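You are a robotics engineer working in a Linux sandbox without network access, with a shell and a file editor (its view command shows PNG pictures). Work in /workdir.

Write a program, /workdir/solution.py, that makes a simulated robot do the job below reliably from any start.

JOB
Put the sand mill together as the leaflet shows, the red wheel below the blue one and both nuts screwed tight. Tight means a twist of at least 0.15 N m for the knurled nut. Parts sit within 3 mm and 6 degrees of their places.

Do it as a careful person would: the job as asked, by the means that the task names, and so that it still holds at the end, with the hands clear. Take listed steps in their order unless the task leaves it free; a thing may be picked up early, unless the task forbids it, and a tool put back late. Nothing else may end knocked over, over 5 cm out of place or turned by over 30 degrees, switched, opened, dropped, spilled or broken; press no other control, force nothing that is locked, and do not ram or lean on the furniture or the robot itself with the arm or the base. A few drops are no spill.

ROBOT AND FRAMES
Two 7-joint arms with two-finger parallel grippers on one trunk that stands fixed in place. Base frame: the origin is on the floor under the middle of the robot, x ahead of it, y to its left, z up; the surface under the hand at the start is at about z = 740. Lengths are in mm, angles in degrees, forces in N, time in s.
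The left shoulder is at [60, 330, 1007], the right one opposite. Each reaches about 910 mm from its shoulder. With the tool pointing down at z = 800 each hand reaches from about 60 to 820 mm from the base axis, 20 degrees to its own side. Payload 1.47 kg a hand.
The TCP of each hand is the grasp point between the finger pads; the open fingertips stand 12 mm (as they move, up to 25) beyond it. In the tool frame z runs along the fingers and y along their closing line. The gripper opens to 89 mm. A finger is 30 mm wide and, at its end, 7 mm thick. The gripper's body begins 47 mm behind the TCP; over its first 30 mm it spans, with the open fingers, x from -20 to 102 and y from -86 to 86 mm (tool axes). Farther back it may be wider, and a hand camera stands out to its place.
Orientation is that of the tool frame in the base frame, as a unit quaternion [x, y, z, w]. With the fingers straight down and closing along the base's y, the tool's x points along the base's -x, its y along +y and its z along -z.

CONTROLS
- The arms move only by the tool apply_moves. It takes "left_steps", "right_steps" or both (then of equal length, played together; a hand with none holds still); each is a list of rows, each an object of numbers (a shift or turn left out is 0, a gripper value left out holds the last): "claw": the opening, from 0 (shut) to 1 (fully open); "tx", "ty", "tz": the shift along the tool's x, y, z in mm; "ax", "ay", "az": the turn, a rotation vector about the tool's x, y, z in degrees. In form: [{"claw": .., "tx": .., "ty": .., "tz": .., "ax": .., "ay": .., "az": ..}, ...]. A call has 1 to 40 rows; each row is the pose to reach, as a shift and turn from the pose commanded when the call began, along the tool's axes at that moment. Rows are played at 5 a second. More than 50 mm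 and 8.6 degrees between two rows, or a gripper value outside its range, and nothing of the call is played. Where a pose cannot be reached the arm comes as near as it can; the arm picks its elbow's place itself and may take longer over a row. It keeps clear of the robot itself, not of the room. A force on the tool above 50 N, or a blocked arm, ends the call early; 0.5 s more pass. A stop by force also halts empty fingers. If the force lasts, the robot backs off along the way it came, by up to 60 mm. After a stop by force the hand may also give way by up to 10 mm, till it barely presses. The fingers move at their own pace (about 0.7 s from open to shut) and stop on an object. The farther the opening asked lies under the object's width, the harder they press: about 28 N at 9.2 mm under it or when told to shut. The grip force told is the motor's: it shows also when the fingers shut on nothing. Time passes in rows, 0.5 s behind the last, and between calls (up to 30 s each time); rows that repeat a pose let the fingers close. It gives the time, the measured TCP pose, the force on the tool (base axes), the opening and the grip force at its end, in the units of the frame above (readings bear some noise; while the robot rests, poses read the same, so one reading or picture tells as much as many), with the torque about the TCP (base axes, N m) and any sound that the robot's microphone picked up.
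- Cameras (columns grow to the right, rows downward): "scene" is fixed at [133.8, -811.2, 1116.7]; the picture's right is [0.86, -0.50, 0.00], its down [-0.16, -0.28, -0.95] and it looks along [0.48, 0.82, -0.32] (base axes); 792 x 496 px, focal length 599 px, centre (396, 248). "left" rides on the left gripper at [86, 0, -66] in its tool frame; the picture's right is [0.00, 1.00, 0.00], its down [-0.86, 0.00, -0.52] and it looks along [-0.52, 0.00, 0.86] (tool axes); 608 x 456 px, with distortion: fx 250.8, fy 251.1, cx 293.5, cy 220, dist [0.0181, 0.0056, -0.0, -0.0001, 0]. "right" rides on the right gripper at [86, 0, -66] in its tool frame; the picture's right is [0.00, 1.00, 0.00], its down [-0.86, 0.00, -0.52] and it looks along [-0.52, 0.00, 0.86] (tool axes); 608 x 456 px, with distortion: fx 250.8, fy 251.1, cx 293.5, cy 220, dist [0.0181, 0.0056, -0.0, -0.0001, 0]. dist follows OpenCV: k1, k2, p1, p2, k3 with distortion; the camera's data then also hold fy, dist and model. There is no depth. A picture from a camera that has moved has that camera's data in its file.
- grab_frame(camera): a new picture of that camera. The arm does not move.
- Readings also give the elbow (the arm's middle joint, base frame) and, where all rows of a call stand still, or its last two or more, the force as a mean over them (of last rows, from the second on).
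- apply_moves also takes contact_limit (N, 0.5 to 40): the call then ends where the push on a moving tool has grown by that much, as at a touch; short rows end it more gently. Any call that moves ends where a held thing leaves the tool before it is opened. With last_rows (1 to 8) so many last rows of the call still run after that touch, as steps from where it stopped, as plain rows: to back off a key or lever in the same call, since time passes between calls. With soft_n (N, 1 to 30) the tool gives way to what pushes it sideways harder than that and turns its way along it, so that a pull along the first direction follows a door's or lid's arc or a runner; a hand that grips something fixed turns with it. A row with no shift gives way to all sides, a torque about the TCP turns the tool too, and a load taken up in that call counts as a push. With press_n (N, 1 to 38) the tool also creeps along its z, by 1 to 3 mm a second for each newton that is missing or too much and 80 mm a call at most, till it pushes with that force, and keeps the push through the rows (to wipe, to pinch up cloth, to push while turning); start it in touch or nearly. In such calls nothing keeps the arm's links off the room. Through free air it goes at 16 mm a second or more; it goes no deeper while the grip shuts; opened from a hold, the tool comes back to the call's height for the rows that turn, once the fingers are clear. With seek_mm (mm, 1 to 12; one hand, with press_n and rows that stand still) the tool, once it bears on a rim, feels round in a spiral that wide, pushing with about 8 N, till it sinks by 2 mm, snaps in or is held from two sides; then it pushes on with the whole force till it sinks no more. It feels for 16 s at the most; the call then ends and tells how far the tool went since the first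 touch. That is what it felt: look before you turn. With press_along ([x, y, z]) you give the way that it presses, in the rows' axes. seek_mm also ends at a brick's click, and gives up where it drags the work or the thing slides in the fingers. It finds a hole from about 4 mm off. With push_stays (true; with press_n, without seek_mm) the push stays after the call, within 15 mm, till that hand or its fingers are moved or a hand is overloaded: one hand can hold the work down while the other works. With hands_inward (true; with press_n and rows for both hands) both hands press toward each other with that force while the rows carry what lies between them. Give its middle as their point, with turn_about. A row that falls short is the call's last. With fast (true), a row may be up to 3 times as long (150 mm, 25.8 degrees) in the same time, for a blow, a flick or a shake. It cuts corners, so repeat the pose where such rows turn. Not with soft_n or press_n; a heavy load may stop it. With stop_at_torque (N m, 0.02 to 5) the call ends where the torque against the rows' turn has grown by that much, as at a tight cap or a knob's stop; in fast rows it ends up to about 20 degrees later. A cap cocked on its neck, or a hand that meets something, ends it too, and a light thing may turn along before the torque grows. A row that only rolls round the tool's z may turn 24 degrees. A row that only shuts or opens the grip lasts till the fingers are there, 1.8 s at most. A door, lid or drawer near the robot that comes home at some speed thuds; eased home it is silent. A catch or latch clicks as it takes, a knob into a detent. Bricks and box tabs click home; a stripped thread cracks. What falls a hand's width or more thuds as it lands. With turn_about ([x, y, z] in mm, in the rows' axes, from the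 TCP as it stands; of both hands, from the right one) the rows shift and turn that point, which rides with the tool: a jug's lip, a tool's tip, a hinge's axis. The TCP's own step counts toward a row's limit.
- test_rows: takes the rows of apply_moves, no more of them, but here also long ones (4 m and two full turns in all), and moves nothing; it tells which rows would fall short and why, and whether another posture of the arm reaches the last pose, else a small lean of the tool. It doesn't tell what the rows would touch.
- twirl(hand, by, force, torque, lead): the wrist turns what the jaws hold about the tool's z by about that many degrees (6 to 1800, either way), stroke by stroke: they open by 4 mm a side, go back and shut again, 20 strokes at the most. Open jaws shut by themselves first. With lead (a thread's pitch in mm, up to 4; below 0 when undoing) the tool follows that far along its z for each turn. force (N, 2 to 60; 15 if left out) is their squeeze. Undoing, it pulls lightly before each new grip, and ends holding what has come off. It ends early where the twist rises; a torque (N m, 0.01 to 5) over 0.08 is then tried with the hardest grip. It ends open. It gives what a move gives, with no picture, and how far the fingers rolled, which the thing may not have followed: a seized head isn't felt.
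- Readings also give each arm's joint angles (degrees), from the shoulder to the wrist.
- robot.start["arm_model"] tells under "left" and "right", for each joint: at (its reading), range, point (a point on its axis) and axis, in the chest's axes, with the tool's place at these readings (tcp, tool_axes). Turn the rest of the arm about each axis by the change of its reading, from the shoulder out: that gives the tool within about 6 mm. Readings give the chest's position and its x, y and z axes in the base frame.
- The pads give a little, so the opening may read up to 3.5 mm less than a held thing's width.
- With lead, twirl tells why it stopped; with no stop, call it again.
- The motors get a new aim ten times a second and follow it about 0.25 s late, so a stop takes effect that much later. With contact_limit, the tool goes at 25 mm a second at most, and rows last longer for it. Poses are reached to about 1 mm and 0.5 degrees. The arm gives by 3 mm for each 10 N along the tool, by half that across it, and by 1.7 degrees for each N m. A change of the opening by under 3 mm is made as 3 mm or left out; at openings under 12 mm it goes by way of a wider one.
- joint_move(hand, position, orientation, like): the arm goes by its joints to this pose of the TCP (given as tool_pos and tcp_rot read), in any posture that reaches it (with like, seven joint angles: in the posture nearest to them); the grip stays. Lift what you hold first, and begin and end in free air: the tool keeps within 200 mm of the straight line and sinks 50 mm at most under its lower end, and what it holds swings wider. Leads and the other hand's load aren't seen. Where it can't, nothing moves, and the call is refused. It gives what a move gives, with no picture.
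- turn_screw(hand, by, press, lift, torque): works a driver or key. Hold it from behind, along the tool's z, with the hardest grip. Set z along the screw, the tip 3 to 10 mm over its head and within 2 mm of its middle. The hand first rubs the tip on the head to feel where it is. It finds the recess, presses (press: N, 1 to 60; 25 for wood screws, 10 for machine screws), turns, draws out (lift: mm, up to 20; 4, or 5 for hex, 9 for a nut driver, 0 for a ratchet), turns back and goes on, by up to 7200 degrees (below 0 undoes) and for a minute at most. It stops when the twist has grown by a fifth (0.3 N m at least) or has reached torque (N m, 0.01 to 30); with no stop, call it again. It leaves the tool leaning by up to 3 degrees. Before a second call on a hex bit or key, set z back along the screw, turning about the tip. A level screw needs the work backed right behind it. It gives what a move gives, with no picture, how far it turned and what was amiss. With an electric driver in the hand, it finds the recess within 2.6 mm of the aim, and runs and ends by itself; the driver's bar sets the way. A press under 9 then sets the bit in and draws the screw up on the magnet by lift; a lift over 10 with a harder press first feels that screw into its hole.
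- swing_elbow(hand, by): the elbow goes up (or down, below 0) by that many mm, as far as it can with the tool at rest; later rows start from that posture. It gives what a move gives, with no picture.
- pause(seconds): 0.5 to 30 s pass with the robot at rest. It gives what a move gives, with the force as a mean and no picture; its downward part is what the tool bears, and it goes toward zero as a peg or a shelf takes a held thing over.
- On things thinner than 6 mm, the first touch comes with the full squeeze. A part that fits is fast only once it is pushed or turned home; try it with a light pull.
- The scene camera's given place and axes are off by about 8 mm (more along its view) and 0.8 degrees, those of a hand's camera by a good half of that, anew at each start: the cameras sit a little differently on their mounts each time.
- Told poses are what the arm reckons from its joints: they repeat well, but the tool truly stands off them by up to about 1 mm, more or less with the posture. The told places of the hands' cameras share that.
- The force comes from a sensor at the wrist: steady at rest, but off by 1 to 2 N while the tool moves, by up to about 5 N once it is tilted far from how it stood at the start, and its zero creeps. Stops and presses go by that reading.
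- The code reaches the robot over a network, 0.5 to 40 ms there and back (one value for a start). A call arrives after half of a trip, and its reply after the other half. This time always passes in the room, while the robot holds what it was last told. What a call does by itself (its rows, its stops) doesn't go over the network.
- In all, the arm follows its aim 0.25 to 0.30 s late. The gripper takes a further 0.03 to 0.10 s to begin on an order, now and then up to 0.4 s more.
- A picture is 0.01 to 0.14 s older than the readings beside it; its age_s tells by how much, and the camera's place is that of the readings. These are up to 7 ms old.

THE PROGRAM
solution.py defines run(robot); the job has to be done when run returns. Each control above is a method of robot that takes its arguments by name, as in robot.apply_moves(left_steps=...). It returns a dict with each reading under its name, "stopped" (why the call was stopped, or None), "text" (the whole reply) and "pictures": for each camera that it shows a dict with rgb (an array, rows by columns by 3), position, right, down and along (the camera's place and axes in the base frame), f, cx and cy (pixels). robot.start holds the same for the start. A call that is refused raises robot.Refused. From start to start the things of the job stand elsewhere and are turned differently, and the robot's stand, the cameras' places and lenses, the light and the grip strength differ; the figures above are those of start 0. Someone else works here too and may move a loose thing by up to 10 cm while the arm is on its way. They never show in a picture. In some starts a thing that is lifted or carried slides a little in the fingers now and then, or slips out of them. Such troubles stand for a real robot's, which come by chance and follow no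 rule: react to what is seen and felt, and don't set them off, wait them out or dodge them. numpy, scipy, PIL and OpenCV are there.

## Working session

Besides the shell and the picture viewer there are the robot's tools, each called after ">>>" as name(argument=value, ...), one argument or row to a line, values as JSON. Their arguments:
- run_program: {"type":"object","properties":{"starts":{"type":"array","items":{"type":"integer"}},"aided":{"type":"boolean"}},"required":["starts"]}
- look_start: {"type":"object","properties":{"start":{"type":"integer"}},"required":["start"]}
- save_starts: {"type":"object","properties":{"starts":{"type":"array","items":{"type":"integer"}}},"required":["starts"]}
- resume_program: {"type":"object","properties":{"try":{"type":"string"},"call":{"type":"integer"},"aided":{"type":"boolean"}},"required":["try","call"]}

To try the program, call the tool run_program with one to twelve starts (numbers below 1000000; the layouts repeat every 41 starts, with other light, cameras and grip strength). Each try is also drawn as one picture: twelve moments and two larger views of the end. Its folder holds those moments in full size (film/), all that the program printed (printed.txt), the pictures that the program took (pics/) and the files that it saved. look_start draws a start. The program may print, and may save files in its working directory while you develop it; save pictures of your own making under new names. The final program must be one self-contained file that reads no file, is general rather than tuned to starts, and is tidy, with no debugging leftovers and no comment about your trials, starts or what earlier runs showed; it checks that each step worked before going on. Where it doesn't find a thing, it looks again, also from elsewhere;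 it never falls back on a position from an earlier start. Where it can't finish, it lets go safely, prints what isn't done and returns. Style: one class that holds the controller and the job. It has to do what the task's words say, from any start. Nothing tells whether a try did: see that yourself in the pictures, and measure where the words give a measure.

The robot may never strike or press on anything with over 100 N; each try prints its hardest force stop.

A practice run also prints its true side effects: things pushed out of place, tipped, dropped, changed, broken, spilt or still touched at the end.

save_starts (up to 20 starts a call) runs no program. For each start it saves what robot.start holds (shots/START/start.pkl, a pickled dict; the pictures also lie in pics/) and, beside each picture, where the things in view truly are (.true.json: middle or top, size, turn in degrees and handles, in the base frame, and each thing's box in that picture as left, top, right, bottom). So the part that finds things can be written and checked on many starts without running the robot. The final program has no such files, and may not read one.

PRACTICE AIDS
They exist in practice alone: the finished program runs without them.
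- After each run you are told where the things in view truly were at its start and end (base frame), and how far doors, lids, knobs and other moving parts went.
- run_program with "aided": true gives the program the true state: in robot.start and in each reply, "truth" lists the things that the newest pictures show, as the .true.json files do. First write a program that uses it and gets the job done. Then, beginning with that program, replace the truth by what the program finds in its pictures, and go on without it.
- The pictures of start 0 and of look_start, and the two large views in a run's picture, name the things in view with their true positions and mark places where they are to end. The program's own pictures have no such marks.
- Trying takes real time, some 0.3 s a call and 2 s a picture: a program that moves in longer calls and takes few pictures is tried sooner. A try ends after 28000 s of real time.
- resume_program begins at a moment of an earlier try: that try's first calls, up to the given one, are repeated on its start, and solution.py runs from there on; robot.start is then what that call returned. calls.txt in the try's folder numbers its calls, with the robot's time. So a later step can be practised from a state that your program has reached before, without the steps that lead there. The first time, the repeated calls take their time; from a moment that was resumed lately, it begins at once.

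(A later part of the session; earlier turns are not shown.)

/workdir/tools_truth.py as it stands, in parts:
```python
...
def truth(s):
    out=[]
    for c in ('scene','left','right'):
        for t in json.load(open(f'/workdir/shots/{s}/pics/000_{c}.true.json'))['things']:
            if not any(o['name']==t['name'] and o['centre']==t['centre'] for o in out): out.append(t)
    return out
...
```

```bash
cd /workdir && sed -n 331,660p src/50_job.py
```

```text
        kind, others, seated = self.kind(name), self.obstacles(name), name in self.seated
        near = showing(kind, self.poses[name], views, others, least=0.5 if seated else 0.15)
        T, share = refine(kind, self.poses[name], near, others, SEATED if seated else NEAR, FINE)
        log("review", name, len(near), share, sureness(kind, T, share, near, others))  # dev
        if near and (share < 0.3 if seated else share < 0.6 or sureness(kind, T, share, near, others) < 0.2):
            del self.poses[name]
            self.seated = [other for other in self.seated if other != name]
        elif not seated:
            self.poses[name] = T

    def review(self):
        """Looks over the table again, till the mill and all loose parts are found."""
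        views = []
        for stops in SURVEYS:
            views += self.survey(stops)
            near = showing(self.kit["base"], self.poses["base"], views, self.fixtures)
            if self.sight_mill(near) or self.sight_mill(near, bare=True) or self.find_mill(views):
                for name in reversed(STEPS):
                    if name in self.poses and not self.fast(name):
                        self.recheck(name, views)
                if self.find_parts(views):
                    return

    # ------------------------------------------------------------ handling

    def way_for(self, name, aside):
        """The next leg of a part's way to its seat or, given shapes `aside`, to a free place away from them; or None."""
        kind, others = self.kind(name), self.obstacles(name)
        start = self.aim[self.held.hand] @ inv(self.held.hold.tool) if self.held else self.poses[name]
        seat, leg = self.seat(name) if aside is None else None, None
        for rests in ([], kind.rests[:1], kind.rests)[seat is None:]:
            if leg is None or leg.effort > 16:
                stops = table_stops(kind, rests, self.ground, others + (aside or []))
                leg = plan(self.arms, kind, start, seat, stops, others, self.held, min(self.setbacks, 3))
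        leg and log("plan", name, leg.hand, leg.effort, p6(leg.start @ leg.hold.tool), p6(leg.end @ leg.hold.tool), leg.seated)  # dev
        return leg

    def shove(self, name):
        """Draws a part toward free space, under the tips of shut fingers."""
        points, others = put(self.poses[name], self.kind(name).form.cloud), self.obstacles(name)
        shift, top = escape(points, others, self.ground), points[:, 2].max()
        poses = aimed((*points.mean(0)[:2], top), fingertip(0), (0, -20, 20, -40, 40))
        cost = np.array([sum(toil(self.arms[hand], shifted(poses, by), 0, others) for by in (0, shift, 40 * UP))
                         for hand in HANDS]) + (angle_between(poses[:, :3, 2], -UP) / 35) ** 2
        require(np.isfinite(cost.min()), f"no hand gets at the {name}")
        side, k = divmod(cost.argmin(), len(poses))
        hand = HANDS[side]
        log("shove", name, hand, shift, p6(poses[k]))  # dev
        self.jaws(hand, 0)
        self.travel(hand, raised(poses[k], 40))
        self.move(hand, raised(poses[k], -min(top - TABLE - 6, 25)), 2, contact_limit=3)
        self.press(hand, line(self.aim[hand], shifted(self.aim[hand], shift), 3), 3)
        self.move(hand, raised(self.aim[hand], 40))
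        self.jaws(hand, FULLY_OPEN)
        del self.poses[name]

    def grasp(self, name, leg):
        """Shuts a hand on a part. Tells if it did; it doesn't if the part shows too far from where the leg begins."""
        hand, hold = leg.hand, leg.hold
        self.jaws(hand, hold.open)
        self.travel(hand, leg.start @ hold.tool @ standoff(hold, False))
        T, share = follow(self.kind(name), leg.start, [self.look(hand)], self.obstacles(name), NEAR, NEAR)
        log("  sight", p6(T)[:3] - p6(leg.start)[:3], turn_of(T @ inv(leg.start)), share)  # dev
        require(share > 0.55, f"the {name} isn't where it was")
        self.poses[name] = T
        if norm((T - leg.start)[:3, 3]) > 6:
            return False
        self.move(hand, T @ hold.tool @ standoff(hold, False))
        self.ease(hand, T @ hold.tool)
        self.jaws(hand, hold.width - 11)
        if abs(self.state[hand + "_grip_width"] - hold.width) > 3:
            self.let_go(hand, hold)
            raise RuntimeError(f"the {name} isn't between the pads")
        return True

    def let_go(self, hand, hold):
        self.jaws(hand, hold.open)
        goal = self.aim[hand] @ standoff(hold, True)
        for _ in range(2):
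            if norm((goal - self.aim[hand])[:3, 3]) > 2:
                self.move(hand, goal)

    def take(self, name, leg):
        """Grasps and lifts a part. One that stays behind in the fingers is let go where it was."""
        hand, entry = leg.hand, self.kind(name).entry
        if self.grasp(name, leg):
            origin = self.poses.pop(name)
            self.held = Record(name=name, hand=hand, hold=variant(leg.hold), origin=origin, setbacks=0)
            stopped = self.move(hand, raised(self.aim[hand], entry + LIFT))
            require(not stopped, stopped)
            rise = (self.sight_grip(self.look(hand))[1] - origin)[2, 3]
            if rise < entry + 3:
                self.move(hand, raised(self.aim[hand], -rise), 2, contact_limit=4)
                self.release(origin)

    def release(self, T):
        """Lets go of the held part, which has the pose T."""
        held, self.held = self.held, None
        self.poses[held.name] = T
        self.let_go(held.hand, held.hold)

    def set_down(self, leg):
        hand, hold = leg.hand, self.held.hold
        self.travel(hand, raised(leg.end @ hold.tool, LIFT))
        self.sight_grip(self.look(hand))
        self.ease(hand, raised(leg.end @ hold.tool, 12))
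        self.move(hand, raised(leg.end @ hold.tool, -4), 2, contact_limit=4)
        self.release(leg.end)

    def abandon(self):
        """Lowers the held part onto whatever is under it, and lets go."""
        hand = self.held.hand
        self.move(hand, raised(self.aim[hand], TABLE - self.aim[hand][2, 3]), contact_limit=4)
        self.release(self.tool(hand) @ inv(self.held.hold.tool))

    def line_up(self, twin):
        """Brings the held part by sight to just over its seat. Returns the seat; None if the part has slid in the fingers."""
        name, hand, hold = self.held.name, self.held.hand, self.held.hold
        before = hold.tool
        for _ in range(4):
            view = self.look(hand)
            seat = self.sight_seat(name, view, [self.sight_grip(view)]) @ twin
            if apart(before, hold.tool) > 3:
                return None
            over = raised(seat @ hold.tool, self.kind(name).entry + 7)
            miss = (view.tool - over)[:3, 3]
            log("  off", -miss, turn_of(over @ inv(view.tool)))  # dev
            if norm(miss) < 2:
                return seat
            self.ease(hand, raised(over, max(miss[2], 0) * (norm(miss * LEVEL) > 5)))
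        raise RuntimeError(f"the {name} can't be lined up with its seat")

    def short_of(self, goal):
        """How far the held part stands above a pose. Unless that is next to nothing, a look tells if it has slid."""
        hand, hold = self.held.hand, self.held.hold
        if abs((self.tool(hand) - goal @ hold.tool)[2, 3]) > 1.5:
            self.sight_grip(self.look(hand))
        log("  short", (self.tool(hand) - goal @ hold.tool)[:3, 3])  # dev
        return (self.tool(hand) @ inv(hold.tool) - goal)[2, 3]

    def tip_in(self, seat):
        """Dips a corner of the held tub into the recess, draws it into the recess's own corner and rights the tub."""
        hand, over = self.held.hand, raised(seat, self.kit["tub"].entry + 2)
        dipped, drawn, righted = (tipped(over, *by) @ self.held.hold.tool for by in ((-4, 5), (5, 5), (5, 0)))
        self.move(hand, raised(self.aim[hand], 4))
        self.move(hand, dipped)
        self.press(hand, [*[dipped] * 6, *line(dipped, drawn, 0.9), *line(drawn, righted, swing=0.6), *[righted] * 5], 4)

    def lower(self, seat):
        """Lowers the held part into a seat, a nut till its thread takes. Tells if it is far enough in to be let go."""
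        hand, kind = self.held.hand, self.kind(self.held.name)
        goal = raised(seat, (kind.entry - LEAD_IN) * kind.screwed)
        home = goal @ self.held.hold.tool
        for height in (4, 2.5, 4, 2.5, 4, 2.5):
            offset = (self.aim[hand] - home - 0.7 * (self.tool(hand) - home))[:3, 3] * LEVEL
            self.ease(hand, shifted(seat @ self.held.hold.tool, offset + (kind.entry + height) * UP))
            log("  lag", (self.tool(hand) - home)[:2, 3])  # dev
            if norm((self.tool(hand) - home)[:2, 3]) < 0.35:
                break
        self.move(hand, raised(self.aim[hand], (home - self.aim[hand])[2, 3] - 4), 3, contact_limit=6)
        if self.short_of(goal) <= 2.2:
            return True
        if self.held.name == "tub":
            self.tip_in(seat)
        else:
            self.press(hand, [shifted(self.aim[hand], step) for step in spiral(2.5)], 6)
        return self.short_of(goal) < (3.2 if kind.screwed else max(2.2, kind.entry - 5))

    def twirl(self, hand, way, **options):
        """Turns a nut on (way 1) or off (way -1) till that ends by itself. Returns why it did, and the turns made."""
        turns = 0
        for _ in range(5):
            stopped = self.call("twirl", hand=hand, by=1800 * way, lead=PITCH * way, **options)
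            self.aim[hand] = self.tool(hand)
            turns += abs(self.state["fingers rolled"]) / 360
            if stopped:
                break
        return stopped or "", turns

    def screw(self):
        """Screws the held nut tight. If it jams before it is down, or takes no thread, it is undone and held again."""
        hand, hold = self.held.hand, self.held.hold
        stopped, turns = self.twirl(hand, 1, force=15, torque=TIGHT)
        log("  turns", turns, stopped)  # dev
        if "torque asked for" in stopped and turns * PITCH > 0.6 * (self.kit["nut"].entry - LEAD_IN):
            return True
        self.twirl(hand, -1, force=40)
        self.jaws(hand, hold.width - 11)
        return False

    def mount(self, leg):
        """Puts the held part into its seat."""
        name, hand, hold = self.held.name, self.held.hand, self.held.hold
        kind, twin = self.kind(name), inv(self.seat(name)) @ leg.end
        self.travel(hand, raised(leg.end @ hold.tool, kind.entry + LIFT))
        for offset in OFFSETS:
            seat = self.line_up(twin)
            if seat is None:
                return
            over = self.aim[hand]
            if self.lower(shifted(seat, offset)) and (not kind.screwed or self.screw()):
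                self.release(seat)
                if not kind.screwed:
                    self.confirm(name, hand)
                self.seated.append(name)
                self.setbacks = 0
                return
            self.move(hand, raised(self.aim[hand], (over - self.aim[hand])[2, 3] + 4))
        raise RuntimeError(f"the {name} doesn't go home")

    def carry(self, name, aside=None):
        """Does the next step of a part's way to its seat or, given shapes `aside`, to a free place away from them."""
        require(self.held or name in self.poses, f"the {name} can't be found")
        leg = self.way_for(name, aside)
        if leg is None:
            if not self.held and apart(self.poses[name], self.seat(name)) > 10 and not self.way_for(name, []):
                self.shove(name)
            raise RuntimeError(f"no hand could bring the {name} to its place")
        if not self.held:
            self.take(name, leg)
        elif leg.seated:
            self.mount(leg)
        else:
            self.set_down(leg)

    def put_away(self):
        self.carry(self.held.name, [])

    def fetch_base(self):
        """Draws the base nearer if its seats lie out of reach; what lies in its way is first put aside. Tells if it had to."""
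        base, B = self.kit["base"], self.poses["base"]
        if strain_at(self.arms, self.kit, B[None])[0] < 1:
            return False
        loose = {name: (self.kind(name).form, T) for name, T in self.poses.items() if name != "base"}
        shift = workplace(self.arms, self.kit, B, self.ground, self.fixtures, loose.values())
        require(shift is not None, "there is no place for the base within reach")
        log("shift", shift)  # dev
        for name, thing in loose.items():
            if clearance(lane(base, B, shift), [thing]).min() < 6:
                aside = [(base.form, shifted(B, share * shift)) for share in (0.5, 1)]
                self.carry(name, aside)
                if self.held:
                    self.carry(name, aside)
                return True
        leg = plan(self.arms, base, B, None, [shifted(B, shift)], self.obstacles("base"), None, min(self.setbacks, 3))
        require(leg, "no hand reaches the base")
        if self.grasp("base", leg):
            start = self.aim[leg.hand]
            self.move(leg.hand, shifted(start, shift + UP), 8, contact_limit=20)
            self.set_mill(shifted(self.poses["base"], (self.aim[leg.hand] - start)[:3, 3]))
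            self.let_go(leg.hand, leg.hold)
            require(self.sight_mill([self.look(leg.hand)]), "the base hasn't followed the hand")
        return True

    # ------------------------------------------------------------ the job

    def inspect(self):
        """Looks at the finished mill from several sides; a part that shows out of its seat counts as loose again."""
        point = put(self.poses["base"], (0, 0, 130))
        hand = min(HANDS, key=lambda hand: norm(point - self.arms[hand].points[0]))
        views = self.study(hand, point, 170, (50, -50, 35, -35))
        require(self.sight_mill(views), "the mill isn't where it was")
        for name in reversed(STEPS):
            near = showing(self.kind(name), self.seat(name), views, self.obstacles(name), least=0.5)
            if near and not self.fast(name) and not self.sight_seated(name, near):
                self.seated.remove(name)
        require(not self.missing(), "a part has come out of its seat")

    def advance(self):
        """Does the next thing that is to be done. Tells whether there is more."""
        if not self.missing():
            self.inspect()
            return False
        if self.ground is None:
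            self.wake()
            self.explore()
        elif self.held and self.held.setbacks > 1:
            self.put_away()
        elif self.held:
            self.carry(self.held.name)
        elif self.seated or not self.fetch_base():
            self.carry(self.missing()[0])
        return True

    def recover(self):
        """Lets the arms come to rest after a setback, and looks at everything anew."""
        self.call("pause", seconds=0.5)
        self.aim = {hand: self.tool(hand) for hand in HANDS}
        if self.ground is not None:
            self.review()

    def attempt(self, *actions):
        """Does the actions in turn till one meets with trouble. Returns the last one's result, or None after trouble."""
        try:
            return [action() for action in actions][-1]
        except (RuntimeError, self.robot.Refused) as trouble:
            print("Setback:", trouble)
            log("SETBACK", trouble)  # dev
            self.setbacks += 1
            if self.held:
                self.held.setbacks += 1

    def build(self):
        more = True
        for _ in range(12 * len(STEPS)):
            more = self.attempt(self.advance) if more else self.attempt(self.recover, self.advance)
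            if more is False or self.setbacks >= PATIENCE:
                break
        for action in (self.put_away, self.abandon):
            if self.held:
                self.attempt(action)
        for hand in HANDS:
            self.attempt(partial(self.park, hand))
        missing = self.missing()
        print("Not in place: " + ", ".join(missing) if missing else "The sand mill is built, and both nuts are tight.")


def run(robot):
    SandMill(robot).build()
```

```bash
cd /workdir && cat src/20_vision.py
```

```text
# ---------------------------------------------------------------- pictures

COLOURS = {  # hue from, hue to, least saturation
    "red": (338, 370, 0.35), "orange": (12, 30, 0.48), "yellow": (39, 62, 0.5), "green": (100, 156, 0.2),
    "teal": (158, 200, 0.2), "blue": (208, 241, 0.3), "purple": (243, 292, 0.2), "wood": (22, 44, 0.19)}
COARSE, FINE = (14, 8, 4), (3, 1.5, 1)  # how far from where it is expected an edge is sought, stage by stage


def make_view(picture, hand, place, opening, fix):
    """A hand's picture with its camera's pose and its colours, balanced on the grey that fills most of it."""
    rgb = picture["rgb"].astype(np.float32)
    smooth = cv2.GaussianBlur(rgb, (0, 0), 0.8)
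    top, low = smooth.max(2), smooth.min(2)
    plain = (top > 0.55 * np.percentile(top, 80)) & (top - low < 0.22 * top)
    grey = np.median(smooth[plain], axis=0) if plain.sum() > 2000 else np.full(3, 170.0)
    tool = frame(place, MOUNT[:3, :3] @ [picture["right"], picture["down"], picture["along"]])
    view = Record(hand=hand, opening=opening, rgb=rgb, tool=tool, told=tool @ MOUNT, masks={},
                  hsv=cv2.cvtColor((smooth / grey).astype(np.float32), cv2.COLOR_RGB2HSV),
                  focal=np.array([picture["f"], picture.get("fy", picture["f"])]),
                  middle=np.array([picture["cx"], picture["cy"]]), warp=np.array(picture.get("dist", (0, 0)))[:2])
    set_camera(view, fix)
    return view


def set_camera(view, fix):
    """Corrects the told pose of a view's camera, and marks the pixels that the gripper leaves free."""
    view.pose = view.told @ pose(fix[:3], fix[3:])
    view.free = np.ones(view.rgb.shape[:2], np.uint8)
    view.free[:4] = view.free[-4:] = view.free[:, :4] = view.free[:, -4:] = 0
    balls = gripper(view.opening)
    balls = balls[balls[:, 2] > -85]
    centres = put(view.tool, balls[:, :3])
    ahead = put(inv(view.pose), centres)[:, 2] > 2 * balls[:, 3]
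    for centre, radius in zip(centres[ahead], balls[ahead, 3]):
        across = np.linalg.svd([centre - view.pose[:3, 3]])[2][1:]
        rim = project(view, centre + circle(radius + 1.0, count=10) @ across)
        cv2.fillConvexPoly(view.free, np.round(rim).astype(np.int32), 0)


def project(view, points, camera=None):
    p = put(inv(view.pose if camera is None else camera), points)
    flat = p[..., :2] / np.maximum(p[..., 2:], 0.01)
    r2 = np.minimum((flat ** 2).sum(-1, keepdims=True), 4)
    return flat * (1 + view.warp[0] * r2 + view.warp[1] * r2 ** 2) * view.focal + view.middle


def rays(view, pixels):
    flat = seen = (np.asarray(pixels, float) - view.middle) / view.focal
    for _ in range(4):
        r2 = (flat ** 2).sum(-1, keepdims=True)
        flat = seen / (1 + view.warp[0] * r2 + view.warp[1] * r2 ** 2)
    return unit(np.concatenate([flat, np.ones_like(flat[..., :1])], -1) @ view.pose[:3, :3].T)


def at_height(view, pixels, z):
    way = rays(view, pixels)
    return view.pose[:3, 3] + way * (z - view.pose[2, 3]) / np.minimum(way[..., 2:], -1e-3)


def pick(image, pixels):
    """The values of an image at pixels; those outside it get its rim's."""
    cells = np.clip(pixels + 0.5, 0, np.array(image.shape[1::-1]) - 1).astype(int)
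    return image[cells[..., 1], cells[..., 0]]


def in_picture(view, pixels):
    return pick(view.free, pixels) > 0


def mask_of(view, colours):
    if colours not in view.masks:
        hue, saturation, value = np.moveaxis(view.hsv, 2, 0)
        mask = (value < 0.58) & (saturation * value < 0.08) & ("black" in colours)
        for low, high, least in (COLOURS[name] for name in colours if name in COLOURS):
            mask |= ((hue - low) % 360 < high - low) & (saturation > least) & (saturation * value > 0.06)
        view.masks[colours] = cv2.medianBlur(mask.astype(np.uint8), 3)
    return view.masks[colours]


def sample(image, pixels):
    """Interpolated values of an image at a two-dimensional array of pixels."""
    pixels = pixels.astype(np.float32)
    return cv2.remap(image, pixels[..., 0], pixels[..., 1], cv2.INTER_LINEAR, borderMode=cv2.BORDER_REPLICATE)


def contour(form, T, view, others=(), creases=True, stride=1):
    """The edge points of a shape that show in a view: own place, pixel, outward direction, weight, on the outline."""
    eye = put(inv(T), view.pose[:3, 3])
    e = form.edges
    facing = np.c_[np.sum(e[:, 6:9] * (eye - e[:, :3]), 1), np.sum(e[:, 9:12] * (eye - e[:, :3]), 1)] > 0
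    e = e[(facing[:, 0] != facing[:, 1]) | (facing.all(1) & (e[:, 13] > 0) & creases)][::stride]
    e = e[in_picture(view, project(view, put(T, e[:, :3])))]
    points, sight = e[:, :3], unit(eye - e[:, :3])
    across = np.cross(e[:, 3:6], sight)
    weight = np.minimum(e[:, 12] * norm(across) / 2, 1)
    across = unit(across) * np.sign(np.sum(across * (e[:, 6:9] + e[:, 9:12]), 1))[:, None]
    own = [(form, EYE)]
    outline = ~blocked(eye, points + 0.9 * across, own, beyond=2 * form.radius)
    shown = outline.copy()
    inner = np.flatnonzero(~outline & (e[:, 13] > 0) & creases)
    shown[inner] = ~blocked(eye, points[inner] + 0.5 * unit(e[inner, 6:9] + e[inner, 9:12]), own, beyond=-1)
    for side in (-1.5, 1.5):
        live = np.flatnonzero(shown)
        shown[live] = ~blocked(view.pose[:3, 3], put(T, points[live] + side * across[live]), others, beyond=-2.5)
    points, along, across = points[shown], e[shown, 3:6], across[shown]
    pixels = project(view, put(T, points))
    normal = unit(project(view, put(T, points + 0.1 * along)) - pixels)[:, ::-1] * [1, -1]
    normal *= np.sign(np.sum(normal * (project(view, put(T, points + 0.1 * across)) - pixels), 1))[:, None]
    return Record(points=points, pixels=pixels, normal=normal, weight=weight[shown], outline=outline[shown])


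def mask_edges(mask, edge, reach):
    """How far outward of each edge point the mask ends, and whether it does within reach."""
    steps = np.arange(-reach - 2, reach + 2.5)
    line = sample(mask.astype(np.float32), edge.pixels[:, None] + steps[:, None] * edge.normal[:, None])
    fall = line[:, :-3] + line[:, 1:-2] - line[:, 2:-1] - line[:, 3:]
    middles = steps[1:-2] + 0.5
    at = np.argmax(np.where(fall > 1.1, fall - 1.5 * np.abs(middles) / reach, -9), 1)
    return middles[at], fall[np.arange(len(at)), at] > 1.1


def colour_edges(view, edge, reach):
    """How far outward of each edge point the colour changes most, and whether it does so clearly."""
    steps = np.arange(-reach - 3, reach + 3.1, 0.5)
    line = edge.pixels[:, None] + steps[:, None] * edge.normal[:, None]
    side = edge.normal[:, None, ::-1] * [1, -1]
    colours = sum(sample(view.rgb, line + k * side) for k in (-1, 0, 1)) / 3
    shade = 0.8 * edge.outline  # along an outline, hue tells more than brightness
    colours -= shade[:, None, None] * colours.mean(2, keepdims=True)
    change = norm(gaussian_filter1d(colours, 1.6, axis=1, order=1))[:, 5:-5]
    steps = steps[5:-5]
    peak = (change[:, 1:-1] >= change[:, :-2]) & (change[:, 1:-1] > change[:, 2:])
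    at = 1 + np.argmax(change[:, 1:-1] * peak * np.exp(-0.5 * (steps[1:-1] / reach) ** 2), 1)
    before, top, after = (change[np.arange(len(at)), at + k] for k in (-1, 0, 1))
    offset = steps[at] + 0.25 * (after - before) / np.maximum(2 * top - before - after, 1e-3)
    return offset, peak.any(1) & (top > 2 * (1 - shade))


def match(kind, T, view, others, stage):
    """Pairs a part's edge points with edges of a picture: by its colour's mask in a coarse stage, else by the sharpest one."""
    coarse = stage > FINE[0]
    edge = contour(kind.form, T, view, others, creases=not coarse, stride=1 + coarse)
    reach = max(stage * view.focal[0] / norm(middle_of(kind, T) - view.pose[:3, 3]), 3 if coarse else 1.3 + stage / 3)
    offset, found = np.zeros(0), np.zeros(0, bool)
    if len(edge.points):
        offset, found = mask_edges(mask_of(view, kind.colours), edge, reach) if coarse else colour_edges(view, edge, reach)
    total = edge.weight.sum()
    worth = min(1, 40 / max(total, 1))  # the errors of one picture's many points go together
    return Record(points=edge.points[found], normal=edge.normal[found], goal=(edge.pixels + offset[:, None] * edge.normal)[found],
                  outline=edge.outline[found, None], total=total,
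                  terms=np.c_[edge.weight[found], np.tile((reach / 4, worth), (found.sum(), 1))])


def fit(sights, spread, stages, x=None):
    """Finds the numbers x, each expected within its spread of zero, that lay models onto their pictures.

    sights(x) lists, for each picture: kind of part, its pose, view, the camera's pose, the things that may hide it.
    Blur makes an outline seem a little wider or narrower, which is allowed for.
    Returns x and the share of the edge points that were met.
    """
    x = np.zeros(len(spread)) if x is None else x
    for stage in stages:
        matches = [match(kind, T, variant(view, pose=camera), others, stage) for kind, T, view, camera, others in sights(x)]
        weight, scale, worth = np.vstack([m.terms for m in matches] + [np.zeros((0, 3))]).T
        if weight.sum() < 4:
            return x, 0.0

        def misses(x):
            return np.concatenate([np.sum((project(view, put(T, m.points), camera) - m.goal) * m.normal, 1)
                                   for (_, T, view, camera, _), m in zip(sights(x), matches)])

        miss = misses(x)
        slopes = np.column_stack([(misses(x + step) - miss) / 0.01 for step in 0.01 * np.eye(len(x))]
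                                 + [block_diag(*(m.outline for m in matches))])
        firmness = np.r_[spread, np.full(len(matches), 0.6)] ** -2.0
        change, pull = np.zeros(len(firmness)), firmness * np.r_[x, np.zeros(len(matches))]
        for _ in range(8):
            trust = worth * weight / (1 + ((miss + slopes @ change) / scale) ** 2) / (2 * scale) ** 2
            change = -np.linalg.solve(slopes.T * trust @ slopes + np.diag(firmness), slopes.T * trust @ miss + pull)
        x = x + change[:len(x)]
    return x, weight[np.abs(miss + slopes @ change) < np.maximum(1.0, 1.5 * scale)].sum() / sum(m.total for m in matches)


FLAT = (30, 30, 1e-3, 1e-3, 1e-3, 20)  # the spreads of a thing that slides on the table,
NEAR = (30, 30, 0.4, 0.5, 0.5, 20)  # of one whose rest is known,
LOOSE = (15, 15, 8, 6, 6, 15)  # of one that may lie anyhow,
GRIPPED = (1.5, 0.8, 0.5, 0.3, 0.6, 0.3)  # of one between the pads, in the tool's axes,
SLID = (6, 0.8, 6, 0.6, 10, 0.6)  # of one that has slid there,
SEATED = (0.7, 0.7, 0.3, 0.6, 0.6, 0.6)  # and of one that has some play in its seat


def middle_of(kind, T):
    return put(T, kind.form.centre)


def refine(kind, T, views, others, spread, stages=COARSE + FINE, pivot=None):
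    """The pose near T in which a part fits its pictures best, and the share of its edges that are then met."""
    pivot = pose(middle_of(kind, T)) if pivot is None else pivot

    def sights(x):
        moved = nudged(T, x, pivot)
        return [(kind, moved, view, view.pose, others) for view in views]

    x, share = fit(sights, spread, stages)
    return nudged(T, x, pivot), share


def follow(kind, T, views, others, spread, wide, pivot=None, shifts=(0,)):
    """Like refine, for a part that is most likely still at T, but may be within the spread `wide` of one of the shifts."""
    stayed = moved = refine(kind, T, views, others, spread, FINE, pivot)
    if stayed[1] < 0.85:
        moved = best(refine(kind, shifted(T, shift), views, others, wide, stages, pivot)
                     for shift in shifts for stages in (FINE, COARSE + FINE))
    log("   follow", stayed[1], moved[1], (moved[0] - T)[:3, 3])  # dev
    return moved if moved[1] > stayed[1] + 0.1 else stayed


def settle(kind, T, views, others):
    """Like refine, for a part that lies anyhow: it is taken to rest on the table unless the pictures tell otherwise."""
    T, share = refine(kind, T, views, others, LOOSE)
    up = T[2, :3]
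    for rest in kind.rests:
        own = np.r_[unit(up[:2]) * norm(rest[2, :2]), rest[2, 2]] if kind.round else rest[2, :3]
        tilt = angle_between(own, up)
        level = nudged(T, np.r_[0, 0, 0, unit(np.cross(T[:3, :3] @ own, UP)) * tilt], pose(middle_of(kind, T)))
        drop = level[2, 3] - TABLE - rest[2, 3]
        if tilt < 15 and abs(drop) < 4:
            level, met = refine(kind, shifted(level, -drop * UP), views, others, FLAT, FINE)
            if met > share - 0.07:
                return level, met
    return T, share


def footing(kind, T, others):
    """How well a pose rests on something, neither in the air nor sunk into the table or another thing: 1 at best."""
    if np.mean(clearance(put(T, kind.form.core), others) < -0.5) > 0.5:
        return 0.0
    points = put(T, kind.form.edges[::3, :3])
    gap = min(max(clearance(points, others).min(), 0), points[:, 2].min() - TABLE)
    return 1.0 if kind.level else np.clip(1.2 - abs(gap) / 8, 0.5, 1)


def showing(kind, T, views, others, count=4, least=0.15):
    """The views that show a part best, and at least that share of it."""
    points = put(T, kind.form.core)
    seen = np.array([np.mean(in_picture(view, project(view, points)) & ~blocked(view.pose[:3, 3], points, others, -3, 2.5))
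                     for view in views])
    worth = (seen > least) * seen ** 2 / [norm(points.mean(0) - view.pose[:3, 3]) for view in views]
    return [views[k] for k in np.argsort(-worth)[:count] if worth[k] > 0.15 * worth.max()]


def likeness(kind, poses, views, others):
    """For each pose, how well the part's colour fills its outline in the views and ends there: 1 at best."""
    ways = circle(1, count=12).T
    score, weight = np.zeros(len(poses)), np.full(len(poses), 0.2)
    points = placed(kind.form.core, poses)
    for view in views:
        pixels = project(view, points)
        middle = pixels.mean(1, keepdims=True)
        rim = np.take_along_axis(pixels, ((pixels - middle) @ ways).argmax(1)[..., None], 1)
        ring = middle + 1.55 * (rim - middle) + 1.5 * ways.T
        seen = in_picture(view, pixels) & ~blocked(view.pose[:3, 3], points[0], others, -3, 2.5).all()
        mask = mask_of(view, kind.colours[:1])
        score += (pick(mask, pixels) * seen).mean(1) - (pick(mask, ring) * in_picture(view, ring)).mean(1) * seen.mean(1)
        weight += seen.mean(1)
    return score / weight


def blots(kind, views, others, heights, count=3):
    """The likeliest places for the middle of a part, at one of these heights: where its colour shows in all views."""
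    grid = np.stack(np.meshgrid(np.arange(230, 980, 5.0), np.arange(-680, 680, 5.0), heights, indexing="ij"), -1)
    coloured, seen = np.zeros(grid.shape[:3]), np.full(grid.shape[:3], 0.4)
    for view in views:
        pixels = project(view, grid)
        free = in_picture(view, pixels) & (norm(grid - view.pose[:3, 3]) < 650)
        coloured += pick(mask_of(view, kind.colours[:1]), pixels) * free
        seen += free
    share = coloured / seen * (clearance(grid.reshape(-1, 3), others, 4.0) > 3).reshape(seen.shape)
    size = np.array([1, 1, 0]) * kind.form.radius / 5
    share = gaussian_filter(share, 0.4 * size) - gaussian_filter(share, 1.1 * size)
    peaks = (share >= maximum_filter(share, (5, 5, 9))) & (share > 0.06)
    return grid[peaks][np.argsort(-share[peaks])[:count]]


def resting(kind, views, others, support):
    """Guesses at a part that is at rest at about this height: likeness, pose, and how usual that is."""
    steps = 6.0 * np.arange(-int(kind.form.radius / 22), int(kind.form.radius / 22) + 1)
    shifts = np.array([(x, y, 0) for x in steps for y in steps])
    gap = min(35, kind.period / kind.ways / 2)
    for rest in kind.rests:
        turns = np.arange(0, kind.period, 360 if kind.round and abs(rest[2, 2]) > 0.99 else 10)
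        yaws = np.repeat(turns, len(shifts))
        for place in blots(kind, views, others, [support + middle_of(kind, rest)[2]]):
            poses = shifted(np.repeat(spun(turns) @ rest, len(shifts), 0), np.tile(shifts, (len(turns), 1)) + (*place[:2], support))
            score = likeness(kind, poses, views, others)
            for _ in range(kind.ways):
                k = score.argmax()
                yield score[k], poses[k], 1.0 if rest is kind.rests[0] else 0.85
                score[np.abs((yaws - yaws[k] + kind.period / 2) % kind.period - kind.period / 2) < gap] = -1


def tumbled(kind, views, others, count=2000):
    """Guesses at a part that may lie anyhow, at any height."""
    for place in blots(kind, views, others, TABLE + np.arange(8, 260, 10)):
        turns = Rotation.random(count).as_matrix()
        poses = np.tile(EYE, (count, 1, 1))
        poses[:, :3, :3] = turns
        poses[:, :3, 3] = np.random.normal(place, kind.form.radius / 12, (count, 3)) - turns @ kind.form.core.mean(0)
        score = likeness(kind, poses, views, others)
        for _ in range(16):
            k = score.argmax()
            yield score[k], poses[k], 0.85
            score[np.einsum("nij,tij->nt", turns, turns[k] @ kind.twins[:, :3, :3]).max(1) > 2.8] = -1


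def sureness(kind, T, share, views, others):
    return share * np.clip(1.5 * likeness(kind, T[None], views, others)[0], 0, 1)


def search(kind, views, others, support):
    """Seeks a part in the views, at rest at about this height or, with none, anyhow. Returns its pose and how sure that is."""
    guesses = resting(kind, views, others, support) if support else tumbled(kind, views, others)
    guesses = sorted(guesses, key=lambda guess: -guess[0])
    found = (None, 0.0)
    for score, T, usual in guesses[:6 if support else 24]:
        near = showing(kind, T, views, others)
        if near and score > max(0.15, guesses[0][0] - 0.25):
            T, share = refine(kind, T, near, others, FLAT) if kind.level else settle(kind, T, near, others)
            sure = usual * footing(kind, T, others) * sureness(kind, T, share, near, others)
            log("    guess", round(score, 2), p6(T), round(share, 2), round(sure, 2))  # dev
            found = best([found, (T, sure)])
    return found


def calibrate(things, views, fix, stages):
    """Finds how a camera sits on its mount, from its views of the fingers and of level things (pairs of kind and pose).

    Returns the mount's correction as six numbers, the things' poses and the share of their edges that are met.
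    """
    def poses(x):
        return [T @ pose((dx, dy, 0), (0, 0, yaw)) for (_, T), (dx, dy, yaw) in zip(things, x[6:].reshape(-1, 3))]

    def sights(x):
        mount, moved = pose(x[:3], x[3:6]), poses(x)
        return ([(fingers(), view.tool, view, view.told @ mount, []) for view in bare]
                + [(things[k][0], moved[k], view, view.told @ mount, others[k]) for k, view in pairs])

    bare = [variant(view, free=np.ones_like(view.free)) for view in views if view.opening > FULLY_OPEN - 1]
    others = [[(other.form, T) for other, T in things if other is not kind] for kind, _ in things]
    pairs = [(k, view) for k, (kind, T) in enumerate(things) for view in showing(kind, T, views, others[k], 9)]
    x, share = fit(sights, [8, 8, 12, 0.6, 0.6, 0.6] + [20, 20, 10] * len(things), stages, np.r_[fix, np.zeros(3 * len(things))])
    return (x[:6], poses(x)), share


def landmarks(views):
    """Points in space that two of the views show alike."""
    sift, marks, points = cv2.SIFT_create(contrastThreshold=0.02), [], [np.zeros((0, 3))]
    for view in views:
        grey = np.clip(view.rgb.mean(2) * 170 / np.percentile(view.rgb, 80), 0, 255).astype(np.uint8)
        keys, looks = sift.detectAndCompute(grey, view.free)
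        if keys:
            marks.append((view.pose[:3, 3], rays(view, [key.pt for key in keys]), unit(looks)))
    for (a, u, these), (b, v, those) in combinations(marks, 2):
        alike = these @ those.T
        partner = alike.argmax(1)
        mutual = (alike.max(1) > 0.85) & (alike.argmax(0)[partner] == np.arange(len(partner)))
        u, v = u[mutual], v[partner[mutual]]
        across = np.cross(u, v)
        depth = np.sum(np.cross(b - a, v) * across, 1) / np.maximum(norm(across), 0.01) ** 2
        met = (np.abs(unit(across) @ (b - a)) < 2) & (norm(across) > 0.15) & (depth > 50) & (depth < 900)
        points.append(a + u[met] * depth[met, None])
    return np.vstack(points)


def find_leaflet(views, others):
    """The leaflet, a sheet that leans back by 30 degrees, as a wedge and its pose; None if it doesn't show."""
    points = landmarks(views)
    points = points[(points[:, 2] > TABLE + 8) & (points[:, 2] < TABLE + 280) & (clearance(points, others) > 10)]
    feet = np.arange(400, 1100, 3.0)
    sheet, most = None, 60
    for T in spun(np.arange(-50, 50.1, 1)):
        p = put(inv(T), points)
        foot = p[:, 0] - (p[:, 2] - TABLE) * np.tan(np.radians(30))
        counts = np.convolve(np.histogram(foot, feet)[0], (1, 2, 1), "same")
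        if counts.max() > most:
            at, most = feet[counts.argmax()] + 1.5, counts.max()
            ends = np.percentile(p[np.abs(foot - at) < 5, 1], (1, 99))
            sheet, half = T @ pose((at, ends.mean(), TABLE)), 215 + max(395 - np.ptp(ends), 0) / 2
    if sheet is None:
        return None
    return shape(solid([[(-4, 0), (200, 0), (200, 270), (152, 270)]], (-half, half), rot_x(90))), sheet
```

```bash
cd /workdir && cat dev/devrun.py dev/lib.py dev/t_plan.py dev/lg.sh dev/sl.sh dev/ov.py dev/edit.py; ls runs | tail -12; ls runs/027_start21 | head
```

```text
# ================= dev helpers
import pickle as _pickle, time as _time, traceback as _tb
np.set_printoptions(precision=2, suppress=True, linewidth=220)
import copy as _copy
def _cp(h): return h and dict(name=h.name, hand=h.hand, tool=h.hold.tool.copy(), width=h.hold.width)
_LOG = []
_PICS = []
def log(*a):
    _LOG.append(" ".join(str(round(x, 2)) if isinstance(x, float) else str(x) for x in a))
def p6(T):
    return np.r_[T[:3, 3], turn_of(T)]
def log_call(s, control, a):
    s.ncall = getattr(s, "ncall", 0) + 1
    h = a.get("hand") or ("right" if "right_steps" in a else "left")
    st = s.state
    opts = {k: v for k, v in a.items() if k not in ("left_steps", "right_steps", "hand", "position", "orientation", "like")}
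    log(f"  #{s.ncall} {st['time_s']}s cpu{_time.process_time():.0f} {control} {h[0]} n{len(a.get(h + '_steps', ()))} {opts or ''} pos{st[h + '_tool_pos']} q{np.round(st[h + '_joint angles']).astype(int).tolist()}",
        f"F{st[h + '_ft_force']} M{st[h + '_ft_torque']} w{st[h + '_grip_width']}/{st[h + '_finger_force']}", st["stopped"] or "")
    extra = [l for l in st["text"].split("\n") if not l.startswith(("left_", "right_", "time_s", "chest", "left joints allow", "right joints allow"))]
    if extra: log("     TEXT", extra)
_SNAP = {}
def snap(s):
    _SNAP[s.ncall] = _copy.deepcopy(dict(poses=s.poses, seated=s.seated, held=s.held, fix=s.fix, aim=s.aim, ground=s.ground, state={k: v for k, v in s.state.items() if k != "pictures"}))
def restore(s, run, call):
    d = _pickle.load(open(f"/workdir/runs/{run}/dev.pkl", "rb"))
    vars(s).update(d["snap"][call]); s.fixtures = d["fixtures"]; s.ncall = call
def log_miss(s, h):
    snap(s)
    D = s.tool(h) @ inv(s.aim[h])
    _LOG[-1] += f" miss{(s.tool(h) - s.aim[h])[:3, 3]}{turn_of(D)}"
def log_view(s, picture, view):
    s.ncall = getattr(s, "ncall", 0) + 1
    snap(s); view.n = len(_PICS); view.call = s.ncall
    meta = {k: v for k, v in picture.items() if k != "rgb"}
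    _PICS.append(dict(meta=meta, hand=view.hand, opening=view.opening, fix=s.fix[view.hand], call=s.ncall, aim=s.aim[view.hand].copy(), tool=s.tool(view.hand),
                      poses=dict(s.poses), seated=list(s.seated), held=_cp(s.held)))
    log(f"  #{s.ncall} look {view.hand} v{view.n} view-aim", (view.tool - s.aim[view.hand])[:3, 3], turn_of(view.tool @ inv(s.aim[view.hand])))
def dev_main(mill):
    mill.build()
RESUME = None
def run(robot):
    if RESUME:
        robot.start.update({k: v for k, v in _pickle.load(open(f"/workdir/runs/{RESUME[0]}/dev.pkl", "rb"))["start"].items() if k not in robot.start})
    mill = SandMill(robot)
    if RESUME: restore(mill, *RESUME)
    try:
        dev_main(mill)
    except BaseException:
        log(_tb.format_exc()); print(_tb.format_exc()[-600:])
    finally:
        open("log.txt", "w").write("\n".join(_LOG) + "\n")
        _pickle.dump(dict(pics=_PICS, start={k: v for k, v in robot.start.items() if k != "pictures"}, fix=mill.fix,
                          poses=mill.poses, snap=_SNAP, fixtures=mill.fixtures), open("dev.pkl", "wb"))
        print("t", mill.state["time_s"], "cpu", round(_time.process_time()), "pics", len(_PICS))
import sys,pickle,glob,time,json,os
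sys.path.insert(0,'/workdir/dev'); sys.path.insert(0,'/workdir')
for _f in sorted(glob.glob('/workdir/src/*.py')): exec(compile(open(_f).read(),_f,'exec'))
np.set_printoptions(precision=2,suppress=True,linewidth=200)
def draw(view,items,sc=3,crop=None,size=None,others=()):
    es=[contour(f,T,view,others) for f,T in items]
    if crop is None:
        P=np.vstack([e.pixels for e in es]+[project(view,put(items[0][1],items[0][0].centre))[None]]); c=(P.min(0)+P.max(0))/2; h=max(np.ptp(P,axis=0).max()/2+10,20)
        crop=(c[0]-h,c[1]-h,c[0]+h,c[1]+h)
    if size: sc=size/(crop[2]-crop[0])
    M=np.array([[sc,0,-crop[0]*sc],[0,sc,-crop[1]*sc]])
    im=cv2.warpAffine(np.clip(view.rgb,0,255).astype(np.uint8),M,(int(round((crop[2]-crop[0])*sc)),int(round((crop[3]-crop[1])*sc))),flags=cv2.INTER_CUBIC)
    for e in es:
        for p,o in zip(e.pixels,e.outline): cv2.circle(im,tuple(np.round((p-crop[:2])*sc*8).astype(int)),9,(255,0,255) if o else (0,255,255),-1,cv2.LINE_AA,3)
    return im
def tile(ims,out,cols=3):
    w=max(i.shape[1] for i in ims);h=max(i.shape[0] for i in ims); o=np.zeros((h*((len(ims)+cols-1)//cols),w*cols,3),np.uint8)
    for k,m in enumerate(ims): o[(k//cols)*h:(k//cols)*h+m.shape[0],(k%cols)*w:(k%cols)*w+m.shape[1]]=m
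    cv2.imwrite(out,o[...,::-1])

def load(run):
    d=pickle.load(open(f'/workdir/runs/{run}/dev.pkl','rb')); V=[]
    files=sorted(f for f in glob.glob(f'/workdir/runs/{run}/pics/*.png') if not os.path.basename(f).startswith('000'))
    bycall={int(os.path.basename(f).split('_')[0]):f for f in files}
    d['files']=[bycall.get(p['call']) for p in d['pics']] if all(p['call'] in bycall for p in d['pics']) else files[-len(d['pics']):]
    def view(i,fix=None):
        p=d['pics'][i]; v=make_view(dict(p['meta'],rgb=cv2.imread(d['files'][i])[...,::-1]),p['hand'],p['tool'][:3,3],p['opening'],p['fix'] if fix is None else fix); v.n=i; return v
    d['view']=view
    return d

VERB=os.environ.get('V')
def log(*a):
    if VERB: print(*a)
def p6(T): return np.r_[T[:3,3],turn_of(T)]
from lib import *
kit=make_kit(); d=load(sys.argv[1]); name=sys.argv[2].replace('_',' '); s=d['snap'][int(sys.argv[3]) if len(sys.argv)>3 else max(d['snap'])]; kind=kit[name.split()[0]]
P=s['poses']; others=d['fixtures']+[(kit[n.split()[0]].form,T) for n,T in P.items() if n!=name]
for h in HANDS:
    arm=make_arm(d['start'],h)
    for T,seated in ((P[name],False),(P['base']@STEPS[name][0],True)):
        print(h,seated,effort(arm,kind,T,kind.holds,others,seated)[0])
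        if len(kind.twins)==1:
            q,st=inverse(arm,T@np.array([x.tool for x in kind.holds])); print('    q7',q[:,6].round(),st.round(1),room(arm,q,gripper(26),others).min(1).round())
print(arm.limits)
#!/bin/bash
# lg.sh run : compact log
grep -v "guess\|joint_move\|TEXT \[\"stopped in row\|^  File\|^    [~^a-z]" /workdir/runs/$1/log.txt | sed -e 's/ cpu[0-9]*//; s/ q\[[^]]*\]//; s/apply_moves //; s/ view-aim.*//; s/stopped in row \([0-9]*\) ([a-z]* hand): /STOP\1 /; s/the force on the tool changed by as much as was asked; the commanded pose now lies on the row.s line, as far along as the tool got/touch/; s/  */ /g' | cut -c1-${2:-200}
#!/bin/bash
# sl.sh run 'from-regex' nth lines : short log from the nth match on
/workdir/dev/lg.sh $1 400 | sed -e "s/, 'press_along': [^]]*\]//; s/ miss\[.*//; s/ M\[[^]]*\]//; s/{'contact_limit': \([0-9]*\)}/CL\1/; s/ look \([lr]\)[a-z]* v[0-9]*/ look \1/" | awk -v n=${3:-1} "/$2/{c++} c>=n" | grep -v "${X:-bearer\| lag}" | head -${4:-50} | cut -c1-${W:-130}
"""ov.py run call[:focus[:half]] ... : overlays (state after the look) on the pictures taken at these calls"""
from lib import *
kit=make_kit(); d=load(sys.argv[1]); ims=[]; size=int(os.environ.get('S',480))
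for a in sys.argv[2:]:
    a=a.split(':'); call=int(a[0]); i=[p['call'] for p in d['pics']].index(call); v=d['view'](i)
    s=d['snap'].get(call+1,d['snap'][call]); P=dict(s['poses']); h=d['snap'][call]['held'] and (s['held'] or d['snap'][call]['held'])
    if h and h.hand==v.hand: P[h.name]=v.tool@inv(h.hold.tool)
    items={n:(kit[n.split()[0]].form,T) for n,T in P.items()}
    focus=a[1].replace('_',' ') if len(a)>1 and a[1] else None
    if focus:
        c=project(v,put(items[focus][1],items[focus][0].centre)); r=float(a[2]) if len(a)>2 else 1.15*items[focus][0].radius*250/norm(put(items[focus][1],items[focus][0].centre)-v.pose[:3,3])
        crop=np.r_[c-r,c+r]
    else: crop=np.array([0,0,608,456.])
    sc=size/(crop[2]-crop[0]); M=np.array([[sc,0,-crop[0]*sc],[0,sc,-crop[1]*sc]])
    im=cv2.warpAffine(np.clip(v.rgb*(170/np.percentile(v.rgb,80)),0,255).astype(np.uint8),M,(size,int(round((crop[3]-crop[1])*sc))),flags=cv2.INTER_CUBIC)
    if not os.environ.get('RAW'):
      for n,(f,T) in items.items():
        e=contour(f,T,v,[it for m,it in items.items() if m!=n])
        for p,o in zip(e.pixels,e.outline): cv2.circle(im,tuple(np.round((p-crop[:2])*sc*8).astype(int)),7,(255,0,255) if o else (0,255,255),-1,cv2.LINE_AA,3)
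    ims.append(im)
tile(ims,'/workdir/v/a.png',min(len(ims),int(os.environ.get('C',2))))
def sub(path, *pairs):
    path='/workdir/src/'+path; s=open(path).read()
    for a,b in zip(pairs[::2],pairs[1::2]):
        assert s.count(a)==1,(s.count(a),a)
        s=s.replace(a,b)
    open(path,'w').write(s)
025_start8
026_start10
026_start7
026_start8
027_start17
027_start19
027_start20
027_start21
027_start23
027_start25
027_start26
027_start28
calls.txt
dev.pkl
film
film.png
log.txt
pics
printed.txt
solution.py
```

```bash
cd /workdir && grep -nE "nut|SETBACK|DROP" runs/027_start21/log.txt | cut -c1-200 | head -60
```

```text
102:found nut 1 [ 635.14  -73.53  753.      6.97 -179.87   -0.  ] 0.84
112:found nut 2 [ 608.41 -147.01  740.     -0.      0.     -0.02] 0.84
149:DROP tub
152:SETBACK the tub has slipped out of the fingers
179:review nut 2 4 0.88 0.88
180:review nut 1 4 1.0 1.0
341:DROP red wheel
344:SETBACK the red wheel has slipped out of the fingers
370:review nut 2 4 0.86 0.86
371:review nut 1 4 0.99 0.99
452:DROP blue wheel
455:SETBACK the blue wheel has slipped out of the fingers
481:review nut 2 4 0.85 0.85
482:review nut 1 4 0.99 0.99
559:DROP bridge
562:SETBACK the bridge has slipped out of the fingers
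589:review nut 2 4 0.85 0.85
590:review nut 1 4 0.99 0.99
642:plan nut 1 left 8.34 [ 629.24  -77.02  770.49 -150.1   -42.62  -62.16] [ 365.07 -164.93  770.19 -140.78  -58.31  -58.31] False
643:SETBACK no hand could bring the nut 1 to its place
671:review nut 2 4 0.84 0.84
672:review nut 1 4 0.99 0.99
677:plan nut 1 left 9.27 [ 629.4   -77.05  770.6  -150.14  -42.54  -62.16] [ 365.07 -164.93  770.19 -140.78  -58.31  -58.31] False
678:SETBACK no hand could bring the nut 1 to its place
705:review nut 2 4 0.86 0.86
706:review nut 1 4 1.0 1.0
711:plan nut 1 right 8.45 [ 635.33  -80.35  770.68  -99.3  -101.92  -41.14] [ 690.    -66.98  770.19 -100.84 -100.84  -41.77] False
712:SETBACK no hand could bring the nut 1 to its place
739:review nut 2 4 0.87 0.87
740:review nut 1 4 1.0 1.0
745:plan nut 1 right 9.43 [ 637.17  -80.22  770.7   -84.53 -111.71  -35.04] [ 371.81 -166.74  770.19  -85.39 -111.28  -35.37] False
746:SETBACK no hand could bring the nut 1 to its place
773:review nut 2 4 0.86 0.86
774:review nut 1 4 1.0 1.0
779:plan nut 1 right 10.87 [ 635.42  -80.27  770.7   -98.93 -102.17  -40.99] [ 690.    -66.98  770.19 -100.84 -100.84  -41.77] False
780:SETBACK no hand could bring the nut 1 to its place
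807:review nut 2 4 0.87 0.87
808:review nut 1 4 0.99 0.99
813:plan nut 1 left 10.72 [ 629.07  -77.31  770.75 -149.9   -42.94  -62.05] [ 683.26  -61.81  770.19 -159.83  -21.04  -66.2 ] False
814:SETBACK no hand could bring the nut 1 to its place
841:review nut 2 4 0.84 0.84
842:review nut 1 4 0.98 0.98
847:plan nut 1 right 10.42 [ 635.29  -80.45  770.8   -98.41 -102.53  -40.78] [ 690.    -66.98  770.19 -100.84 -100.84  -41.77] False
848:SETBACK no hand could bring the nut 1 to its place
```

```bash
cd /workdir && cat tools_truth.py; python - <<'E'
from tools_truth import *
import json,glob
for s in (21,0):
    t=truth(s)
    for k,v in (t.items() if isinstance(t,dict) else enumerate(t)):
        if 'nut' in str(v)[:200] or 'nut' in str(k): print(s,k,v)
E
sed -n 85,115p runs/027_start21/log.txt | cut -c1-160
```

```text
import json,glob,pickle
def truth(s):
    out=[]
    for c in ('scene','left','right'):
        for t in json.load(open(f'/workdir/shots/{s}/pics/000_{c}.true.json'))['things']:
            if not any(o['name']==t['name'] and o['centre']==t['centre'] for o in out): out.append(t)
    return out
if __name__=='__main__':
  for s in range(0,43):
    T=truth(s)
    d=pickle.load(open(f'shots/{s}/start.pkl','rb'))
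    print(s,' '.join(f"{t['name'].split()[-1]}({t['centre'][0]:.0f},{t['centre'][1]:.0f},{t['foot_top_z'][0]:.0f},{t['yaw']:.0f})" for t in sorted(T,key=lambda t:t['name'])))
21 9 {'name': 'knurled nut', 'centre': [634.0, -74.0, 746.0], 'size': [26.0, 26.0, 13.0], 'yaw': 75.0, 'tilt': 0, 'foot_top_z': [740.0, 753.0], 'box': [526, 355, 545, 373]}
21 10 {'name': 'knurled nut', 'centre': [608.0, -146.0, 746.0], 'size': [26.0, 26.0, 13.0], 'yaw': 49.0, 'tilt': 0, 'foot_top_z': [740.0, 753.0], 'box': [536, 390, 557, 410]}
0 9 {'name': 'knurled nut', 'centre': [760.0, -19.0, 746.0], 'size': [26.0, 26.0, 13.0], 'yaw': 10.0, 'tilt': 0, 'foot_top_z': [740.0, 753.0], 'box': [481, 252, 496, 263]}
0 10 {'name': 'knurled nut', 'centre': [449.0, -418.0, 746.0], 'size': [26.0, 26.0, 13.0], 'yaw': 125.0, 'tilt': 0, 'foot_top_z': [740.0, 753.0], 'box': [472, 418, 499, 442]}
    guess 0.33 [ 373.7   -17.6   768.68    0.21 -179.8     0.42] 0.89 0.38
    guess 0.32 [373.81 -17.65 740.     0.    -0.     0.94] 0.95 0.92
    guess 0.63 [ 373.77  -17.54  768.72    2.33 -179.58    0.7 ] 0.9 0.38
    guess 0.48 [373.81 -17.65 740.     0.    -0.     0.47] 0.94 0.91
found sieve [373.81 -17.65 740.     0.    -0.     0.94] 0.92
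    guess 0.97 [ 609.53 -146.64  753.     -1.26  180.      0.  ] 0.92 0.78
    guess 0.96 [ 635.14  -73.53  753.      6.97 -179.87   -0.  ] 0.99 0.84
    guess 0.95 [ 608.41 -147.01  740.     -0.      0.     -0.02] 0.84 0.84
    guess 0.93 [635.15 -73.4  736.79   0.24   0.69   0.02] 0.99 0.78
    guess 0.83 [ 600.16 -151.93  748.92  -26.74   96.99   23.01] 0.74 0.33
    guess 0.79 [ 645.11  -77.89  742.37 -105.3    23.95  119.65] 0.81 0.34
    guess 0.74 [ 344.64 -663.23  770.34  -61.35   75.15   60.42] 0.41 0.18
    guess 0.67 [ 343.77 -599.19  770.4   119.93    3.73 -130.79] 0.66 0.28
    guess 0.58 [ 337.9  -626.55  770.22   61.08   74.41  -60.85] 0.22 0.08
    guess 0.56 [ 346.51 -660.62  767.85   -0.7   178.32    1.72] 0.35 0.15
    guess 0.55 [ 347.51 -656.12  756.78    0.67   -0.54    1.02] 0.41 0.19
    guess 0.52 [ 345.39 -630.5   770.54    0.74 -179.35   -0.29] 0.18 0.03
found nut 1 [ 635.14  -73.53  753.      6.97 -179.87   -0.  ] 0.84
    guess 0.97 [ 609.53 -146.64  753.     -1.26  180.      0.  ] 0.92 0.78
    guess 0.95 [ 608.41 -147.01  740.     -0.      0.     -0.02] 0.84 0.84
    guess 0.83 [ 600.16 -151.93  748.92  -26.74   96.99   23.01] 0.74 0.33
    guess 0.74 [ 344.64 -663.23  770.34  -61.35   75.15   60.42] 0.41 0.18
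    guess 0.67 [ 343.77 -599.19  770.4   119.93    3.73 -130.79] 0.66 0.28
    guess 0.58 [ 337.9  -626.55  770.22   61.08   74.41  -60.85] 0.22 0.08
    guess 0.56 [ 346.51 -660.62  767.85   -0.7   178.32    1.72] 0.35 0.15
    guess 0.55 [ 347.51 -656.12  756.78    0.67   -0.54    1.02] 0.41 0.19
    guess 0.52 [ 345.39 -630.5   770.54    0.74 -179.35   -0.29] 0.18 0.03
found nut 2 [ 608.41 -147.01  740.     -0.      0.     -0.02] 0.84
  #26 71.9s cpu25 joint_move r n0  pos[555.9, 73.8, 866.6] q[39, 39, 1, 79, 0, 62, -121] F[0.1, -0.2, 0.1] M[0.04, 0.02, -0.01] w88.7/0.1  miss[-0.07  0.3  -0.4
  #27 look right v10 view-aim [-0.07  0.3  -0.4 ] [0.16 0.26 0.03]
  #28 75.3s cpu25 joint_move r n0  pos[556.0, 73.7, 867.1] q[39, 38, 0, 79, 0, 62, -1] F[0.0, -0.3, 0.0] M[0.05, 0.01, 0.0] w88.7/0.0  miss[0.03 0.2  0.1 ][ 0.1
```

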